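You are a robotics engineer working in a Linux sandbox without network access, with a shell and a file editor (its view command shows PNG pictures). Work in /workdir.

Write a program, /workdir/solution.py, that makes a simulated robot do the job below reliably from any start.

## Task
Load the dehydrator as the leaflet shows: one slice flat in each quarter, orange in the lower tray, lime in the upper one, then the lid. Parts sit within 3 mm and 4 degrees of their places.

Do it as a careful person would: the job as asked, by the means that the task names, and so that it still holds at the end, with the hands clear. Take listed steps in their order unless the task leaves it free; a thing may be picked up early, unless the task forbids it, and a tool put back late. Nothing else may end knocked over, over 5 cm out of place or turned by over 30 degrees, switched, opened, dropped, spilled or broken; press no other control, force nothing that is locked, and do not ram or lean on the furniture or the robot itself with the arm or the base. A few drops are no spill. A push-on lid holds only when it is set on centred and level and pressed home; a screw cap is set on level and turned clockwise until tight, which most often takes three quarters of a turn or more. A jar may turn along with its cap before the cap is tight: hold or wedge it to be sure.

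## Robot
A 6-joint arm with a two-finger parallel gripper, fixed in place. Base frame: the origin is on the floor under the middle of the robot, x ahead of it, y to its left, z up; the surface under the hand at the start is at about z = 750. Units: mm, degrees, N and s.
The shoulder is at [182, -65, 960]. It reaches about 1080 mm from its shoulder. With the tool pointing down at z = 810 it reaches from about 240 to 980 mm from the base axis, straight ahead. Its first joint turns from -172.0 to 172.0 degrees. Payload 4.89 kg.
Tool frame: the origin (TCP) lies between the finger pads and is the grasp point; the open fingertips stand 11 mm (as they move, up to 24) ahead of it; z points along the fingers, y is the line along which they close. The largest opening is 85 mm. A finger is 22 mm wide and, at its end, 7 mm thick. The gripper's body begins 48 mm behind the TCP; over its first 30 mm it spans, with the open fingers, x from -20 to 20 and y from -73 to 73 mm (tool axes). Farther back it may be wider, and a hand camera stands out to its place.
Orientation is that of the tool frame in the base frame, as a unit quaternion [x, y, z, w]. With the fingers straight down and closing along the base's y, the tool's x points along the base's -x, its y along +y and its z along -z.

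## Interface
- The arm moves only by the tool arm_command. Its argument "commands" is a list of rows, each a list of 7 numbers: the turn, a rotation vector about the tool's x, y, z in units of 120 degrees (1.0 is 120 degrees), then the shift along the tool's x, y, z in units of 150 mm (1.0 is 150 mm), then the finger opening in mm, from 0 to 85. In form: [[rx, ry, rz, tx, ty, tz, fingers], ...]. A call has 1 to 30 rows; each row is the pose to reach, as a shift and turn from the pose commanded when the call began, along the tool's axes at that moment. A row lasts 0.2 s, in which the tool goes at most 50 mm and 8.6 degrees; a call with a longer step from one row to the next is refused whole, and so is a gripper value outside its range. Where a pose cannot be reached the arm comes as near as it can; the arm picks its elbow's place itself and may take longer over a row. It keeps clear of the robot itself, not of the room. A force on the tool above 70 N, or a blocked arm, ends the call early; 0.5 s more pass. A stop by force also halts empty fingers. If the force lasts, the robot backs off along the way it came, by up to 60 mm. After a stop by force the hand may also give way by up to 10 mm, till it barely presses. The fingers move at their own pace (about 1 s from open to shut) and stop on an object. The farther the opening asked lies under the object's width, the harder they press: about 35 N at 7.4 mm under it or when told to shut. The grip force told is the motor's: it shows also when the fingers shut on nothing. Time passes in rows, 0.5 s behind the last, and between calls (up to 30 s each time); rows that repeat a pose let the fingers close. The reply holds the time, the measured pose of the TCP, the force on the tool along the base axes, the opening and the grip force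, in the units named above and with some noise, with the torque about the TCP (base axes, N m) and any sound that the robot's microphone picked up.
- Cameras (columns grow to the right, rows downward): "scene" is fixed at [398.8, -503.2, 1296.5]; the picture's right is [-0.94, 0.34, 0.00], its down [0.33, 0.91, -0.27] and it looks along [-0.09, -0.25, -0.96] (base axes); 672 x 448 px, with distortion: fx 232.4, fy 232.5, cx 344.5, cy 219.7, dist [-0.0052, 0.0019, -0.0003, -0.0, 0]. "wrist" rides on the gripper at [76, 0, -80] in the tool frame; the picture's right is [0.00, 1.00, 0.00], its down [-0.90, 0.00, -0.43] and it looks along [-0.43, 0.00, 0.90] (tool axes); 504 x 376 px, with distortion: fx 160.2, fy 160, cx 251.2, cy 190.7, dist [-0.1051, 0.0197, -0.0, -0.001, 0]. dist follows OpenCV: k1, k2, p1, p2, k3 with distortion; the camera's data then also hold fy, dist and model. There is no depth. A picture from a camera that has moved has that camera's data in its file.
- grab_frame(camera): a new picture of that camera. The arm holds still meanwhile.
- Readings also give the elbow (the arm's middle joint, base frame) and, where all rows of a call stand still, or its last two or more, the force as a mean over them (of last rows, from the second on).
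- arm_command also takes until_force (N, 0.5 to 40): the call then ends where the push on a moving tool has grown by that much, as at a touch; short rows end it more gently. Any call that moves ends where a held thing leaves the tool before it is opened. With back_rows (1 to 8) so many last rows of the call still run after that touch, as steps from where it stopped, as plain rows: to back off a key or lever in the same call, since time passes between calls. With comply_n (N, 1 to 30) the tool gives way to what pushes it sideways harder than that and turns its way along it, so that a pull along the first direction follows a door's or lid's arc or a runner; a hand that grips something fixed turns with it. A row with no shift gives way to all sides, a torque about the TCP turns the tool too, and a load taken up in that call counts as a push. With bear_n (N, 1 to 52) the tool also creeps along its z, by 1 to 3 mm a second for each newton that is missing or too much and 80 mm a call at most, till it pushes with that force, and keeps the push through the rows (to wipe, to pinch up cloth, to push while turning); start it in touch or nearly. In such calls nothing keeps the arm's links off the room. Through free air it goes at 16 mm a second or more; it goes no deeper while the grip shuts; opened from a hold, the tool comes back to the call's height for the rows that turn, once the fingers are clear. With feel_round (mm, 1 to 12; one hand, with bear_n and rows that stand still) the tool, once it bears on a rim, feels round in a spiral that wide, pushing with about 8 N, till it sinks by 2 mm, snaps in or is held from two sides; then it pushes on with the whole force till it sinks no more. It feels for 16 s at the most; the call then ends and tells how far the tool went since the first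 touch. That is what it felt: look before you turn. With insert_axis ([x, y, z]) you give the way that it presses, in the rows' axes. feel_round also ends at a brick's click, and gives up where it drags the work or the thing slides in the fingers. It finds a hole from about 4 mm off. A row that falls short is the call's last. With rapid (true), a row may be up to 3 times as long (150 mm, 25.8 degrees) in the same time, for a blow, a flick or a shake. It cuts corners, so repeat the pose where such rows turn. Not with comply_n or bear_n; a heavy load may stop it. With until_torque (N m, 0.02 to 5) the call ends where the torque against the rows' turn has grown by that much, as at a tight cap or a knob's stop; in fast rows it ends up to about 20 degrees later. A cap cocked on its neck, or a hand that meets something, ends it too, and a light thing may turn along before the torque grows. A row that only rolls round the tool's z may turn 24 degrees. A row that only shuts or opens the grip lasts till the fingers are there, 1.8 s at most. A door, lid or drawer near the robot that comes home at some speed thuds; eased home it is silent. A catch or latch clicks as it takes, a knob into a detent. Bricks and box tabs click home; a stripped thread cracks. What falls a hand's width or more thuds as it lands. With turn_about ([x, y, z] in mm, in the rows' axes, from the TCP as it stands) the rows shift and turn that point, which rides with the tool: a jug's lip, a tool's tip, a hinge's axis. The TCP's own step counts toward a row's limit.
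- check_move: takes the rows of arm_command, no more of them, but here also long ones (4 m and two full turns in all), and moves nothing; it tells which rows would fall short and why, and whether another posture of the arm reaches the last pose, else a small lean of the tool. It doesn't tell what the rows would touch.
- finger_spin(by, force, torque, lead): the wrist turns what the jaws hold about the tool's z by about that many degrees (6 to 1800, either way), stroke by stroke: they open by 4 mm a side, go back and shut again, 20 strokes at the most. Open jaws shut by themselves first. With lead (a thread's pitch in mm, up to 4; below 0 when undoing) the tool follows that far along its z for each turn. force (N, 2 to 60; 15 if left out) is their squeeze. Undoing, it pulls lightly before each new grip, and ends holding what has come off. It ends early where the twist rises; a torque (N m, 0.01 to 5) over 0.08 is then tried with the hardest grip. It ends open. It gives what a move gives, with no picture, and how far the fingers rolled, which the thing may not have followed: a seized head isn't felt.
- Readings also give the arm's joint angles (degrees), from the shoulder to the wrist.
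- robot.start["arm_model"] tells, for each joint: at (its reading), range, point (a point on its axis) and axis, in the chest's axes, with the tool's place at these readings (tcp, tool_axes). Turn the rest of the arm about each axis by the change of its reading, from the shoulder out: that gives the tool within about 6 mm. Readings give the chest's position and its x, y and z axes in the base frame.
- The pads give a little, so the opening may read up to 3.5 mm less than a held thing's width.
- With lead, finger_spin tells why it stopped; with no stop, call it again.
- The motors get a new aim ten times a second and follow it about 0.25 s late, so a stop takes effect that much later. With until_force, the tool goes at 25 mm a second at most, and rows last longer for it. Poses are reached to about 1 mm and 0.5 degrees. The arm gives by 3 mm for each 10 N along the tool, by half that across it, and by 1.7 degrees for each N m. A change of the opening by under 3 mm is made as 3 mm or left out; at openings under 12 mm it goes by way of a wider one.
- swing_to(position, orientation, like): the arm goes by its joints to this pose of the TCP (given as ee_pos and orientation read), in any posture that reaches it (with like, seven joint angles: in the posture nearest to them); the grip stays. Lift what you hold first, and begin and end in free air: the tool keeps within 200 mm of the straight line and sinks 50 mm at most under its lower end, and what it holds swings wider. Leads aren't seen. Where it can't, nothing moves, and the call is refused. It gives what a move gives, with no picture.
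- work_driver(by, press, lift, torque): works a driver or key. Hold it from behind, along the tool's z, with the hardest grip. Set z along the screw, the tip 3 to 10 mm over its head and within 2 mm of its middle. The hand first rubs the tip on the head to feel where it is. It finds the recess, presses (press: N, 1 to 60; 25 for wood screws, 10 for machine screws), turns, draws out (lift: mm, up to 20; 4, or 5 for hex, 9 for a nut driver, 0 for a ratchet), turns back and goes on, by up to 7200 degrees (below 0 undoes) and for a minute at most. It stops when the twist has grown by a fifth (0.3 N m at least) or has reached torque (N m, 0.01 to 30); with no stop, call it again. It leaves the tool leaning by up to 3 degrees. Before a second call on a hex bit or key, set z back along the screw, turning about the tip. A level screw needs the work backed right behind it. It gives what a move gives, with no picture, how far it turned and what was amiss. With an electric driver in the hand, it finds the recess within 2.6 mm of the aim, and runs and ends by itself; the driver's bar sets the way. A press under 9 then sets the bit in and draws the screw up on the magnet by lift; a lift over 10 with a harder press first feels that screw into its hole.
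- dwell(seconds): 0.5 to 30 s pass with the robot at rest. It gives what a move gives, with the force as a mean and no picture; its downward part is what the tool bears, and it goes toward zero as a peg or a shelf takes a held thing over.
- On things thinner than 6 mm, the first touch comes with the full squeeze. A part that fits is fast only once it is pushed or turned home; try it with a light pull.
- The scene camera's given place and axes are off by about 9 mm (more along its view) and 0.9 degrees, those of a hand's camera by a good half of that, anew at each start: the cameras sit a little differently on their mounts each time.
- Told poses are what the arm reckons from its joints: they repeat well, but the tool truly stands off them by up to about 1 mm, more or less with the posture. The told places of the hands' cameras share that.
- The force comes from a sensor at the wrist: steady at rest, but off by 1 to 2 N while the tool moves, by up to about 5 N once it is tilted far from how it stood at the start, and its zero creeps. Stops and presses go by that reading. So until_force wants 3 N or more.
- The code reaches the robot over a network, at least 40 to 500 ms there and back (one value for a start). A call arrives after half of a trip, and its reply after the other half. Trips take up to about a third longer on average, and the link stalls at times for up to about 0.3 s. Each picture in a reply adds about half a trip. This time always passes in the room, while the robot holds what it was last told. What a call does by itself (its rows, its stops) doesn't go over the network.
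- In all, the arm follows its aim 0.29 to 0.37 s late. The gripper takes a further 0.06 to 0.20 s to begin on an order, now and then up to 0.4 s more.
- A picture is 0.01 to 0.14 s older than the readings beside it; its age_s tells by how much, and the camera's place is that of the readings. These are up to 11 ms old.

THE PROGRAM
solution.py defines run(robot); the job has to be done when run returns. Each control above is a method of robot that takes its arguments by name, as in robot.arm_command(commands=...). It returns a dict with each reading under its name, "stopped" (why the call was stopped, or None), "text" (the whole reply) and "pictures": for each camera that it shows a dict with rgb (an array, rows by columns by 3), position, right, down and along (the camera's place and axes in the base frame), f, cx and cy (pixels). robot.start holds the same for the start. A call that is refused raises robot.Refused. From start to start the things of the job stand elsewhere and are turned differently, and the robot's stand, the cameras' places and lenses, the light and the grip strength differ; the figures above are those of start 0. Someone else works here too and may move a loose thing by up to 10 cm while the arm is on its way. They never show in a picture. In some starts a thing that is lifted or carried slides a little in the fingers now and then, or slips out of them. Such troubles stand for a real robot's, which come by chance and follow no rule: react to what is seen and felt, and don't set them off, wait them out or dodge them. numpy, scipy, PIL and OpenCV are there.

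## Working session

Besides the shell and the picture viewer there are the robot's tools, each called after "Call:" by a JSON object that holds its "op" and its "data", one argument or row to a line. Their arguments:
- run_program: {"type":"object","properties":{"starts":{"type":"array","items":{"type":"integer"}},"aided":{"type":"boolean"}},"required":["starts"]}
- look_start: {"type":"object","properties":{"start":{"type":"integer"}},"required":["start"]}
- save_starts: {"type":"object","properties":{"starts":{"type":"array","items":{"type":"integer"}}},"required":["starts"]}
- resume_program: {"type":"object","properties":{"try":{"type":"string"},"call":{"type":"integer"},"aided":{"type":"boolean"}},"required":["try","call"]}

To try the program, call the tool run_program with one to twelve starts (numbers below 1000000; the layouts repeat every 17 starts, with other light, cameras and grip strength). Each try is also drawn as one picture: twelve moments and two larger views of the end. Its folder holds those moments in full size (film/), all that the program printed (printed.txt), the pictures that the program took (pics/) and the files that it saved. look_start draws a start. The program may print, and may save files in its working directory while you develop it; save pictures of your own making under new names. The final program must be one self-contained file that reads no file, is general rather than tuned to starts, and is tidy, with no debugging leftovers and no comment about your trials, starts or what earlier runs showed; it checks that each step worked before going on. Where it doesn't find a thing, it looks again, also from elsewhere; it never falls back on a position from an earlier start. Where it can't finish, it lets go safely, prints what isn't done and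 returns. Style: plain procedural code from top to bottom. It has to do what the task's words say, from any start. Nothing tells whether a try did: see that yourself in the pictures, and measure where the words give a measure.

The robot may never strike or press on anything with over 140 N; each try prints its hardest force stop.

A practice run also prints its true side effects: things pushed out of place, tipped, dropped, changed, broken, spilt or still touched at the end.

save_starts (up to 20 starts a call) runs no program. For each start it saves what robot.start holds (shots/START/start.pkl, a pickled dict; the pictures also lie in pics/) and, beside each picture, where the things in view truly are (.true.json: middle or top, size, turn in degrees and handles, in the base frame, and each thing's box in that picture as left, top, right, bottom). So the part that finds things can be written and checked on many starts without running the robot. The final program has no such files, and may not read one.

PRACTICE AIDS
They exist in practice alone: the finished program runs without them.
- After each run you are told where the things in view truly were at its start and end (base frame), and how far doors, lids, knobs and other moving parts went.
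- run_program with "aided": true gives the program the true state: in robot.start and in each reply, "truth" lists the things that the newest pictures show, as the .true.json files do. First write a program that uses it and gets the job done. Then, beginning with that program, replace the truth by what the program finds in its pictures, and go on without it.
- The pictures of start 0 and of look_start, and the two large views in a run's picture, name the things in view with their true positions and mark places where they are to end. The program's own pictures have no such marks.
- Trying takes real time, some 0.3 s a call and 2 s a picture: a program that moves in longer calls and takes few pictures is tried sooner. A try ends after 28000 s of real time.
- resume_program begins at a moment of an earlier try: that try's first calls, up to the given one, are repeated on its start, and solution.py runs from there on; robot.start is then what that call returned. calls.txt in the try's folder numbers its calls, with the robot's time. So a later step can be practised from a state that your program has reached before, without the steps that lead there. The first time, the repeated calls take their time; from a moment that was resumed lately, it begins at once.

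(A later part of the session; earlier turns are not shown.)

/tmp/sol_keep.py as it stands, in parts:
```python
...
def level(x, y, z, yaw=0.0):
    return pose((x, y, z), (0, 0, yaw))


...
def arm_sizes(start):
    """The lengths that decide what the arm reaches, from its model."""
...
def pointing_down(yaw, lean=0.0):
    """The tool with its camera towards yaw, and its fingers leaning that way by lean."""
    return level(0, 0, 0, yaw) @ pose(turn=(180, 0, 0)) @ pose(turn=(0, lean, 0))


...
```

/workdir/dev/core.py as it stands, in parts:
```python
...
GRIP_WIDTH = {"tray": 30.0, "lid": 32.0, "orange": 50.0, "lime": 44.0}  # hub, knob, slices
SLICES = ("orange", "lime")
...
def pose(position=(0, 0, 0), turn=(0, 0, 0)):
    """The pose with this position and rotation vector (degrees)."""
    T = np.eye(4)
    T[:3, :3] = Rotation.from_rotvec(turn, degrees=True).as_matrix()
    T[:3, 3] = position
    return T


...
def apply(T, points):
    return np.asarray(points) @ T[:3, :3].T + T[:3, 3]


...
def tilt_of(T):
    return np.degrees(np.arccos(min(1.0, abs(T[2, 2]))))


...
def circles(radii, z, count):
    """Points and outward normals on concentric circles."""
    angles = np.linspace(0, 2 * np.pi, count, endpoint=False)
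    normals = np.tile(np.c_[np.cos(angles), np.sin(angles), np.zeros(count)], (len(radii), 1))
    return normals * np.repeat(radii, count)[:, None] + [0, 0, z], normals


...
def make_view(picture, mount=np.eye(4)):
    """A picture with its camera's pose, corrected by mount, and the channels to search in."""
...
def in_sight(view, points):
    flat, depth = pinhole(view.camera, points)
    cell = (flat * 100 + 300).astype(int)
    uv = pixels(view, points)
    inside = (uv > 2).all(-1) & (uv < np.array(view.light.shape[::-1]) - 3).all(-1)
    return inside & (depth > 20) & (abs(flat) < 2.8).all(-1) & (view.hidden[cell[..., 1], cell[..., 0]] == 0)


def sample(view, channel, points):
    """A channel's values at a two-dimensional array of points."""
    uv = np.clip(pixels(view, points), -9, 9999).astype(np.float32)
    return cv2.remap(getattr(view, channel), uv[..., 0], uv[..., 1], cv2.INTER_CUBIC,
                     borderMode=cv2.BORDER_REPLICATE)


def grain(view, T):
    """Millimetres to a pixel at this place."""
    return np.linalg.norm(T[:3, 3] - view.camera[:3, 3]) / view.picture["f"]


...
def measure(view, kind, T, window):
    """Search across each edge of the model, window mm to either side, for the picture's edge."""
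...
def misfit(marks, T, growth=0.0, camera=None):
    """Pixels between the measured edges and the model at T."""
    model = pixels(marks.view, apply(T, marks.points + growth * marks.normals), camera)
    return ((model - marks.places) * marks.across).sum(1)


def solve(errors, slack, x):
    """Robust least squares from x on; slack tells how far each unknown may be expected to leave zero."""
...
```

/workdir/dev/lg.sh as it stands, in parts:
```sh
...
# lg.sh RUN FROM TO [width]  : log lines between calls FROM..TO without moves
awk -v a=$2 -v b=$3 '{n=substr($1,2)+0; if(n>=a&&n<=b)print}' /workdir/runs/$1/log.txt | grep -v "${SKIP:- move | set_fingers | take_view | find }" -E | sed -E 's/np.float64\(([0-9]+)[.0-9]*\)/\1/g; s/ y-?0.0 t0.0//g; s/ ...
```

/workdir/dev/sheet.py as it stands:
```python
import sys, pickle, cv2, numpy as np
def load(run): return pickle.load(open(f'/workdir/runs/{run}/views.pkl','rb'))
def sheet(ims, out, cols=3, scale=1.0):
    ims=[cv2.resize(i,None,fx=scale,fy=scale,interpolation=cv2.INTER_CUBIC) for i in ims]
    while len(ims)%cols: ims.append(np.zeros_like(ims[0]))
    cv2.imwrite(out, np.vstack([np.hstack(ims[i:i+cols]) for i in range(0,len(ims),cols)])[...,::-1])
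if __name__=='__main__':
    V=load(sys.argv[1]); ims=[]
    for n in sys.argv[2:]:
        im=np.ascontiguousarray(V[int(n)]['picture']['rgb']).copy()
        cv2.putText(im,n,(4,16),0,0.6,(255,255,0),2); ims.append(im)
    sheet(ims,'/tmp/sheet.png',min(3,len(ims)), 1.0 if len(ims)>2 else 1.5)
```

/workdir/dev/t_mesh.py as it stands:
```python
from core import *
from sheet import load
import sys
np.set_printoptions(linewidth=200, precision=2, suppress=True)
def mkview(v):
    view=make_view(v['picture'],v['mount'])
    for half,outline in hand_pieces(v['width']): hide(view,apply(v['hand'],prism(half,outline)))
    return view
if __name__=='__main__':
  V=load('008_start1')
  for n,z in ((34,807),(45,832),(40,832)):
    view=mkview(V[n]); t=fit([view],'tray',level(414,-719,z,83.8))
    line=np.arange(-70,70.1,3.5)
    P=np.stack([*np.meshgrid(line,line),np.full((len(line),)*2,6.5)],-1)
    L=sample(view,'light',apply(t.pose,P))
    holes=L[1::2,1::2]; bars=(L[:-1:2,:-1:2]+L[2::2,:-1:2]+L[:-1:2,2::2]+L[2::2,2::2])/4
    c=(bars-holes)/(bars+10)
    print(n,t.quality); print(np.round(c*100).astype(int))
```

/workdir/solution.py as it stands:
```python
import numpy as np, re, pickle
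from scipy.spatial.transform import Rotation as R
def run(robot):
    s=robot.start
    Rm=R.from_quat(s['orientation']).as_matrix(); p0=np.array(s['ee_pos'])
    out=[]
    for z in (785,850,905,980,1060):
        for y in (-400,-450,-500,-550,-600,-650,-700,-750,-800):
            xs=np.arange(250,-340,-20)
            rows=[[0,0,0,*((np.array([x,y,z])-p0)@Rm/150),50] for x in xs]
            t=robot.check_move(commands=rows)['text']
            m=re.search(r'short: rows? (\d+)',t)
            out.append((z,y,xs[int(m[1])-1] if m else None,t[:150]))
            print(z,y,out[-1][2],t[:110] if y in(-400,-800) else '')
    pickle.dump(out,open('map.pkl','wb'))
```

```bash
cd /workdir/dev; cp /tmp/sol_keep.py ../solution.py; cat > t_mast.py <<'EOF'
from core import *
import pickle, json
from scipy.optimize import least_squares
d=pickle.load(open('../shots/0/start.pkl','rb'))
arm=arm_sizes(d); print(arm)
def ik(T,L1=425.,L2=392.):
    centre = T[:3, 3] - arm.tool * T[:3, 2] - arm.shoulder
    swing = np.arctan2(centre[1], centre[0]) - np.arcsin(min(1.0, arm.sideways / np.hypot(*centre[:2])))
    hinge = np.cross([-np.sin(swing), np.cos(swing), 0], T[:3, 2]); hinge /= np.linalg.norm(hinge)
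    wrist = centre + arm.wrist * hinge
    r,z=wrist @ [np.cos(swing), np.sin(swing), 0], wrist[2]
    D=np.hypot(r,z); a=np.arctan2(z,r)+np.arccos(np.clip((L1**2+D**2-L2**2)/(2*L1*D),-1,1))
    return np.degrees(swing),90-np.degrees(a), np.degrees(np.arctan2(z-L1*np.sin(a),r-L1*np.cos(a)))
M=pickle.load(open('../runs/011_start2/map.pkl','rb'))
out=[]
for z,y,x,t in M:
    if x is None: x=-330; ok=True
    else: x+=10; ok=False
    q=ik(level(x,y,z)@pointing_down(0)); out.append((round(q[1],1),round(q[0],1),round(q[2]),ok,z,y,'body' in t))
for o in sorted(out): print(o)
for s in range(17):
    for c in ('scene','wrist'):
        t=json.load(open(f'../shots/{s}/pics/000_{c}.true.json'))
        t=t if isinstance(t,list) else t.get('things',t)
        l=[x['centre'] for x in t if 'lid' in x['name']]
        if l: print(s,l[0],np.round(ik(level(l[0][0],l[0][1],905)@pointing_down(0)),1)); break
EOF
python3 t_mast.py
```

```text
namespace(shoulder=array([6.010e+01, 1.000e-01, 9.598e+02]), length=np.float64(817.0134081463077), sideways=np.float64(133.98142000000004), wrist=np.float64(100.00323000000004), tool=np.float64(242.07766999999996))
(np.float64(-14.8), np.float64(-106.7), -10, False, 1060, -400, True)
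(np.float64(-11.2), np.float64(-106.7), -23, False, 980, -400, True)
(np.float64(-7.1), np.float64(-112.3), -12, False, 1060, -450, True)
(np.float64(-4.8), np.float64(-106.7), -37, False, 905, -400, True)
(np.float64(-3.4), np.float64(-112.3), -24, False, 980, -450, True)
(np.float64(0.7), np.float64(-114.4), -12, False, 1060, -500, True)
(np.float64(2.2), np.float64(-106.7), -48, False, 850, -400, True)
(np.float64(2.9), np.float64(-114.8), -37, False, 905, -450, True)
(np.float64(4.2), np.float64(-114.4), -24, False, 980, -500, True)
(np.float64(8.0), np.float64(-114.2), -12, False, 1060, -550, True)
(np.float64(9.1), np.float64(-114.8), -47, False, 850, -450, True)
(np.float64(9.8), np.float64(-114.4), -36, False, 905, -500, True)
(np.float64(11.2), np.float64(-114.2), -23, False, 980, -550, True)
(np.float64(12.9), np.float64(-109.6), -62, False, 785, -400, True)
(np.float64(14.7), np.float64(-112.2), -10, False, 1060, -600, True)
(np.float64(15.3), np.float64(-114.4), -45, False, 850, -500, True)
(np.float64(15.9), np.float64(-112.2), -34, False, 905, -550, True)
(np.float64(17.2), np.float64(-110.4), -22, False, 980, -600, True)
(np.float64(18.0), np.float64(-112.3), -59, False, 785, -450, True)
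(np.float64(20.3), np.float64(-108.2), -43, False, 850, -550, True)
(np.float64(21.1), np.float64(-108.8), -8, False, 1060, -650, True)
(np.float64(21.5), np.float64(-108.6), -32, False, 905, -600, True)
(np.float64(22.6), np.float64(-107.8), -56, False, 785, -500, True)
(np.float64(24.0), np.float64(-110.5), -19, False, 980, -650, True)
(np.float64(26.2), np.float64(-110.4), -39, False, 850, -600, True)
(np.float64(27.5), np.float64(-110.2), -52, False, 785, -550, True)
(np.float64(28.1), np.float64(-110.5), -29, False, 905, -650, True)
(np.float64(29.6), np.float64(-112.1), -4, False, 1060, -700, True)
(np.float64(31.5), np.float64(-112.1), -15, False, 980, -700, True)
(np.float64(32.4), np.float64(-112.2), -35, False, 850, -650, True)
(np.float64(32.7), np.float64(-112.2), -48, False, 785, -600, True)
(np.float64(35.5), np.float64(-113.6), -24, False, 905, -700, True)
(np.float64(38.8), np.float64(-115.4), -42, False, 785, -650, True)
(np.float64(39.5), np.float64(-115.1), -30, False, 850, -700, True)
(np.float64(41.0), np.float64(-116.2), 3, False, 1060, -750, True)
(np.float64(42.6), np.float64(-117.5), -7, False, 980, -750, True)
(np.float64(53.9), np.float64(-128.8), -28, True, 785, -700, False)
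(np.float64(54.8), np.float64(-126.6), -9, True, 905, -750, False)
(np.float64(56.8), np.float64(-126.6), -15, True, 850, -750, False)
(np.float64(60.4), np.float64(-126.6), -21, True, 785, -750, False)
(np.float64(65.3), np.float64(-119.6), 25, False, 1060, -800, False)
(np.float64(66.0), np.float64(-124.6), 2, True, 905, -800, False)
(np.float64(66.5), np.float64(-124.6), -5, True, 850, -800, False)
(np.float64(69.1), np.float64(-124.6), -12, True, 785, -800, False)
(np.float64(71.3), np.float64(-124.1), 19, False, 980, -800, False)
0 [12.0, -720.0, 765.0] [-104.5   36.   -23.5]
1 [4.0, -657.0, 765.0] [-106.6   28.3  -28.5]
2 [-36.0, -612.0, 765.0] [-111.4   23.5  -31.1]
3 [-2.0, -708.0, 765.0] [-105.9   34.6  -24.5]
4 [-13.0, -744.0, 765.0] [-105.9   39.4  -21.1]
5 [-16.0, -797.0, 765.0] [-105.1   47.   -15.1]
6 [5.0, -641.0, 765.0] [-106.9   26.3  -29.6]
7 [-131.0, -715.0, 765.0] [-115.4   38.4  -21.8]
8 [-39.0, -682.0, 765.0] [-109.5   31.9  -26.3]
9 [-28.0, -675.0, 765.0] [-108.8   30.9  -26.9]
10 [38.0, -708.0, 765.0] [-102.7   34.3  -24.7]
11 [-21.0, -745.0, 765.0] [-106.5   39.7  -20.9]
12 [-23.0, -901.0, 765.0] [-103.8   75.3   11.7]
13 [-64.0, -763.0, 765.0] [-109.2   42.9  -18.4]
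14 [0.0, -633.0, 765.0] [-107.6   25.4  -30.1]
15 [-100.0, -570.0, 765.0] [-118.8   20.2  -32.7]
16 [42.0, -842.0, 765.0] [-100.4   54.1   -9.1]
```

```bash
cd /workdir/dev; cat > t_col.py <<'EOF'
from core import *
from sheet import load
from t_mesh import mkview
import glob,sys,os
def feats(view,T,kind):
    points = apply(T, circles(GRIP_WIDTH[kind] / 2 - np.array([0, 0.7, 1.4, 6, 9, 12]), 6, 24)[0])
    points = points[in_sight(view, points)]
    if len(points)<100: return None
    rgb = sample(view, "rgb", points[None])[0].clip(0, 255)
    red, green, blue = rgb.T
    yellow = (np.maximum(red, green) - blue) / (rgb.max(1) + 20)
    st = yellow >= np.quantile(yellow, 0.8)
    return yellow[st].mean(), np.mean((red-green)[st])/np.mean((np.maximum(red,green)-blue)[st]), np.median(rgb)
for run in sys.argv[1:]:
    V=load(run); F={'orange':[],'lime':[]}
    for v in V[8:]:
        view=mkview(v)
        for t in v['truth']:
            k=t['name'].split()[0]
            if k in SLICES and t['centre'][2]<770:
                f=feats(view,level(*t['centre'][:2],t['centre'][2]-3),k)
                if f and grain(view,level(*t['centre']))<2.8: F[k].append(f)
    for k in F:
        a=np.array(F[k]); 
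        if len(a): print(run,k,len(a),'yellow',np.round(np.quantile(a[:,0],[0,.1,.5,1]),2),'hue',np.round(np.quantile(a[:,1],[0,.05,.5,.95,1]),2),'med',np.round(np.quantile(a[:,2],[0,.5,1])))
EOF
python3 t_col.py 008_start1 009_start0 009_start2 009_start3 009_start4
cd ../runs; for r in 008_start1 009_start0 009_start2 009_start3 009_start4; do echo $r; grep -E "\-> True" $r/log.txt | python3 -c "
import sys,re
print([ (m[3],round(float(m[2])-float(m[1])-4,1)) for l in sys.stdin for m in [re.search(r'move \[\([-\d.]+,[-\d.]+,([\d.]+).*?at \([-\d.]+,[-\d.]+,([\d.]+).*w(\d+)',l)]])"; grep -h SOUND $r/log.txt | cut -c1-150; done; grep -h "survey \[0\]" 009_start2/log.txt | sed -E 's/ y-?0.0 t0.0//g' | cut -c1-700
```

```text
008_start1 orange 42 yellow [0.3  0.37 0.49 0.74] hue [0.23 0.28 0.39 0.46 0.46] med [168. 201. 244.]
008_start1 lime 124 yellow [-0.01  0.4   0.48  0.56] hue [-0.86 -0.42 -0.33 -0.26  3.13] med [113. 164. 226.]
009_start0 orange 46 yellow [0.25 0.36 0.52 0.76] hue [0.23 0.26 0.34 0.46 0.51] med [140. 186. 233.]
009_start0 lime 96 yellow [0.07 0.44 0.47 0.54] hue [-0.28 -0.27 -0.24 -0.2   0.61] med [ 30. 163. 238.]
009_start2 orange 47 yellow [0.31 0.45 0.52 0.72] hue [0.26 0.27 0.37 0.55 0.55] med [145. 177. 214.]
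009_start2 lime 101 yellow [-0.02  0.39  0.44  0.53] hue [-29.45  -0.26  -0.21  -0.15   7.78] med [126. 160. 214.]
009_start3 orange 43 yellow [0.35 0.4  0.51 0.74] hue [0.23 0.28 0.41 0.51 0.52] med [161. 213. 239.]
009_start3 lime 183 yellow [0.29 0.38 0.43 0.54] hue [-0.6  -0.29 -0.2  -0.03  0.14] med [129. 186. 251.]
009_start4 orange 47 yellow [0.29 0.4  0.53 0.79] hue [0.33 0.36 0.46 0.57 0.57] med [152. 197. 232.]
009_start4 lime 209 yellow [0.02 0.46 0.51 0.56] hue [-0.37 -0.31 -0.2  -0.13  1.75] med [118. 160. 252.]
008_start1
[('0', 25.4), ('29', 1.3), ('49', 1.9), ('49', 2.1), ('48', 2.1), ('49', 2.3), ('30', 0.6), ('43', 1.9), ('42', 7.3), ('42', 5.8), ('42', 1.7), ('43', 7.4), ('43', 5.4), ('43', 1.9), ('56', -1.9), ('42', 5.1), ('42', 8.2), ('56', -0.6), ('42', 4.4)]
009_start0
[('0', 25.8), ('30', 0.7), ('49', 3.3), ('49', 2.4), ('49', 2.3), ('48', 2.8), ('29', 0.5), ('43', 2.7), ('43', 2.1), ('42', 3.0), ('43', 2.1), ('31', 0.0)]
009_start2
[('0', 25.9), ('30', 0.7), ('49', 2.0), ('48', 2.3), ('48', 1.7), ('48', 2.2), ('29', 0.7), ('43', 2.0), ('42', 1.7), ('42', 1.4), ('42', 1.5)]
009_start3
[('0', 25.1), ('30', 1.4), ('49', 2.1), ('56', -0.3), ('49', -0.8), ('49', 2.0), ('49', 2.5), ('49', 1.8), ('56', -2.2), ('48', 1.2), ('56', -1.3), ('49', -0.2), ('29', 1.4), ('43', 1.5), ('43', -0.3), ('42', 1.6), ('43', 1.4), ('43', 1.6), ('31', 0.1)]
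009_start4
[('0', 24.3), ('29', 1.3), ('49', 2.4), ('49', 2.3), ('48', 2.5), ('49', 2.0), ('56', 0.4), ('49', 3.9), ('49', 7.3), ('49', 7.6), ('49', 5.4), ('49', 5.9), ('49', 6.0), ('49', 6.1), ('62', 5.9), ('49', 8.0), ('49', 5.6), ('49', 6.2), ('49', 5.3), ('62', -2.6), ('49', 5.9), ('49', 7.9), ('48', 8.7), ('49', 5.1)]
[2 10s] survey [0] -> [tray(211.9,-718.0,750.0 y83.3 t0.0)q0.86 tray(655.9,-700.0,750.0 y3.3 t0.0)q0.80 base(421.9,-722.0,750.0)q0.62 orange(457.9,-524.0,764.0)q0.67 orange(521.9,-532.0,764.0)q0.64 orange(651.9,-544.0,764.0)q0.62 orange(585.9,-538.0,764.0)q0.62 lime(263.9,-576.0,764.0)q0.68 lime(327.9,-582.0,764.0)q0.68 lime(197.9,-570.0,764.0)q0.68 lime(133.9,-564.0,764.0)q0.67] 
[22 44s] survey [0] -> [tray(213.4,-722.1,749.7 y83.3 t0.0)q0.87 tray(657.4,-698.1,749.7 y6.7 t0.0)q0.87 orange(457.4,-524.1,763.7)q0.66 orange(587.4,-536.1,763.7)q0.63 orange(521.4,-530.1,763.7)q0.63 orange(651.4,-542.1,763.7)q0.62 orange(263.4,-578.1,763.7)q0.53 lime(133.4,-568.1,763.7)q0.68 lime(199.4,-572.1,763.7)q0.68 lime(329.4,-582.1,763.7)q0.66] 
[257 371s] survey [0] -> [] 
[279 414s] survey [0] -> [] 
[301 458s] survey [0] -> [] 
[323 498s] survey [0] -> [] 
```

```bash
cd /workdir/dev; cat > t_ortho.py <<'EOF'
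from core import *
import pickle
ims=[]
for s in (7,24,15,32,13,2):
    d=pickle.load(open(f'../shots/{s}/start.pkl','rb'))
    v=make_view(d['pictures']['scene'])
    row=[]
    for z in (750,911):
        xs=np.arange(-400,200,2.);ys=np.arange(-350,-1050,-2.)
        P=np.stack([*np.meshgrid(xs,ys),np.full((len(ys),len(xs)),z)],-1)
        im=np.ascontiguousarray(sample(v,'rgb',P).clip(0,255).astype(np.uint8))
        for x in (-300,-200,-100,0): cv2.line(im,((x+400)//2,0),((x+400)//2,12),(255,0,0),1); cv2.putText(im,str(x),((x+400)//2-15,24),0,0.35,(255,0,0))
        cv2.line(im,(100,0),(100,350),(255,0,0),1)
        cv2.putText(im,f'{s} z{z}',(200,340),0,0.5,(255,255,0),1)
        row.append(im)
    ims.append(np.hstack(row))
from sheet import sheet
sheet(ims,'/tmp/sheet.png',2)
EOF
python3 t_ortho.py
```

```text
(no output)
```

View /tmp/sheet.png

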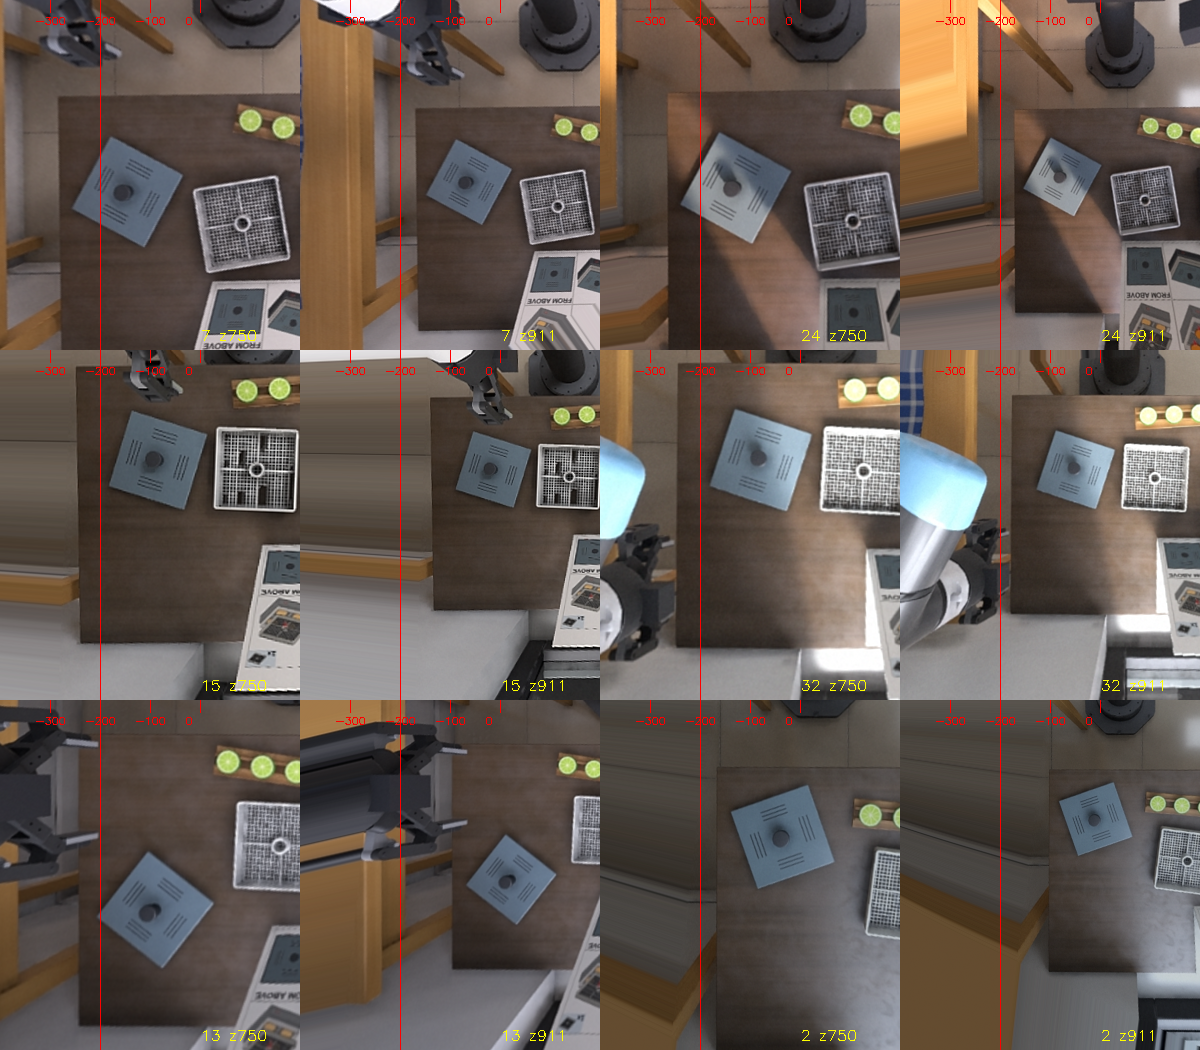

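```bash
cd /workdir/dev; cat > t_hand.py <<'EOF'
from core import *
import core
from sheet import load
from t_mesh import mkview
import sys
def fit2(views, kind, guess, rise, tilt, grow, g0=0, windows=(3.0,2.0,2.0)):
    slack = [20, 20, rise, tilt, tilt, 0.01, grow]
    x = np.zeros(7)
    def errors(x): return np.concatenate([misfit(m, guess @ pose(x[:3], x[3:6]), x[6]+g0) for m in marks])
    for window in windows:
        marks = [measure(view, kind, guess @ pose(x[:3], x[3:6]), window) for view in views]
        x = solve(errors, slack, x)
    return guess @ pose(x[:3], x[3:6]), x[6]+g0
np.set_printoptions(precision=1,suppress=True,linewidth=200)
for run in sys.argv[1:]:
    V=load(run); print(run); c=0
    for i,v in enumerate(V):
        if not v['held'] or v['held'][0] not in SLICES: continue
        kind=v['held'][0]; pre=V[i-1]
        tr=[t for t in pre['truth'] if t['name'].startswith(kind)]
        t0=min(tr,key=lambda t:np.linalg.norm(np.array(t['centre'][:2])-pre['hand'][:2,3]))
        if t0['centre'][2]>770: continue
        P,g=fit2([mkview(pre)],kind,level(*t0['centre'][:2],763.7),0.01,0.01,1)
        view=mkview(v); guess=v['hand']@v['held'][1]
        t=max([t for t in v['truth'] if t['name'].startswith(kind)],key=lambda t:t['centre'][2]); true=np.array(t['centre'])-[0,0,3.3]
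        A,ga=fit2([view],kind,guess,0.5,6,0.5)
        B,gb=fit2([view],kind,guess,5,0.5,0.01,g)
        C,gc=fit2([view],kind,level(*guess[:2,3],true[2]),0.01,0.5,1)
        c+=1
        if c%2: print(kind[0],'g pre %.2f hand %.2f'%(g,gc),'A',A[:3,3]-true,'B',B[:3,3]-true,'C',C[:3,3]-true,'tilt %.1f'%tilt_of(A))
EOF
python3 t_hand.py 009_start0 009_start2 009_start3 009_start4 008_start1
```

```text
009_start0
o g pre 0.35 hand -0.47 A [ 0.1  0.4 -1.1] B [-1.5  1.5 -3.7] C [ 0.7 -0.2 -0. ] tilt 1.4
o g pre 0.50 hand -0.10 A [-0.1 -1.1 -0.9] B [-0.9 -2.  -2.7] C [ 0.3 -0.5 -0. ] tilt 2.2
l g pre 0.12 hand -0.49 A [-0.1  0.4 -1.1] B [-1.4  1.5 -3.3] C [ 0.6 -0.1 -0. ] tilt 0.4
l g pre 0.05 hand -0.34 A [ 1.1 -0.9  0.2] B [-0.3  0.  -2.2] C [ 1. -1. -0.] tilt 1.3
009_start2
o g pre 0.28 hand -0.48 A [ 0.4  0.  -0.9] B [-1.4  1.5 -3.6] C [ 0.7 -0.6 -0. ] tilt 1.6
o g pre 0.38 hand -0.04 A [ 1.3 -1.4 -1.1] B [ 0.9 -1.9 -1.9] C [ 1.8 -0.7 -0. ] tilt 1.1
l g pre 0.08 hand -0.33 A [ 0.8  0.1 -0.2] B [-0.2  1.  -1.7] C [ 0.8 -0.  -0. ] tilt 0.5
l g pre 0.06 hand -0.33 A [ 1.1  0.  -0.7] B [ 0.4  0.7 -2. ] C [ 1.5 -0.5 -0. ] tilt 0.7
009_start3
o g pre 0.64 hand 0.41 A [-2.2  0.   0.1] B [-2.5 -0.3 -0.4] C [-2.3 -0.   0. ] tilt 0.9
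o g pre 0.82 hand 0.26 A [-2.2  0.7 -1. ] B [-2.6  0.4 -1.5] C [-1.7  1.2  0. ] tilt 0.5
l g pre 0.25 hand 0.52 A [-2.5 -1.4 -1.9] B [-0.6  0.3  1.1] C [-1.3 -0.2  0. ] tilt 2.7
l g pre 0.26 hand 0.19 A [-1.4  0.7  0.1] B [-1.7  0.7 -0.3] C [-1.5  0.9  0. ] tilt 1.9
009_start4
o g pre 0.25 hand 0.41 A [-0.6 -2.6 -0.9] B [-0.1 -1.8  0.3] C [-0.3 -2.   0. ] tilt 2.0
o g pre 0.07 hand 0.06 A [-0.5 -2.4 -1.5] B [ 0.2 -1.   0.3] C [ 0.1 -1.2  0. ] tilt 2.5
008_start1
o g pre 0.22 hand -0.32 A [0.  2.1 0.7] B [-2.2  3.9 -3. ] C [-0.6  1.8 -0. ] tilt 3.2
o g pre 0.39 hand 0.17 A [-0.4 -0.3  0.6] B [-1.6 -0.3 -0.6] C [-1.3  0.1  0. ] tilt 3.5
l g pre 0.07 hand 0.31 A [0.1 0.1 0.3] B [0.3 0.3 0.6] C [-0.1 -0.   0. ] tilt 0.9
l g pre 0.02 hand -0.13 A [-0.7  1.1  0.2] B [-1.1  0.6 -0.5] C [-0.8  0.9 -0. ] tilt 1.0
l g pre -0.04 hand 0.53 A [-0.5 -0.3 -0.1] B [0.9 1.2 2.1] C [-0.6  0.2  0. ] tilt 2.8
l g pre 0.20 hand 0.22 A [-1.  -0.  -0.4] B [-0.5  0.4  0.3] C [-0.7  0.2  0. ] tilt 1.0
```

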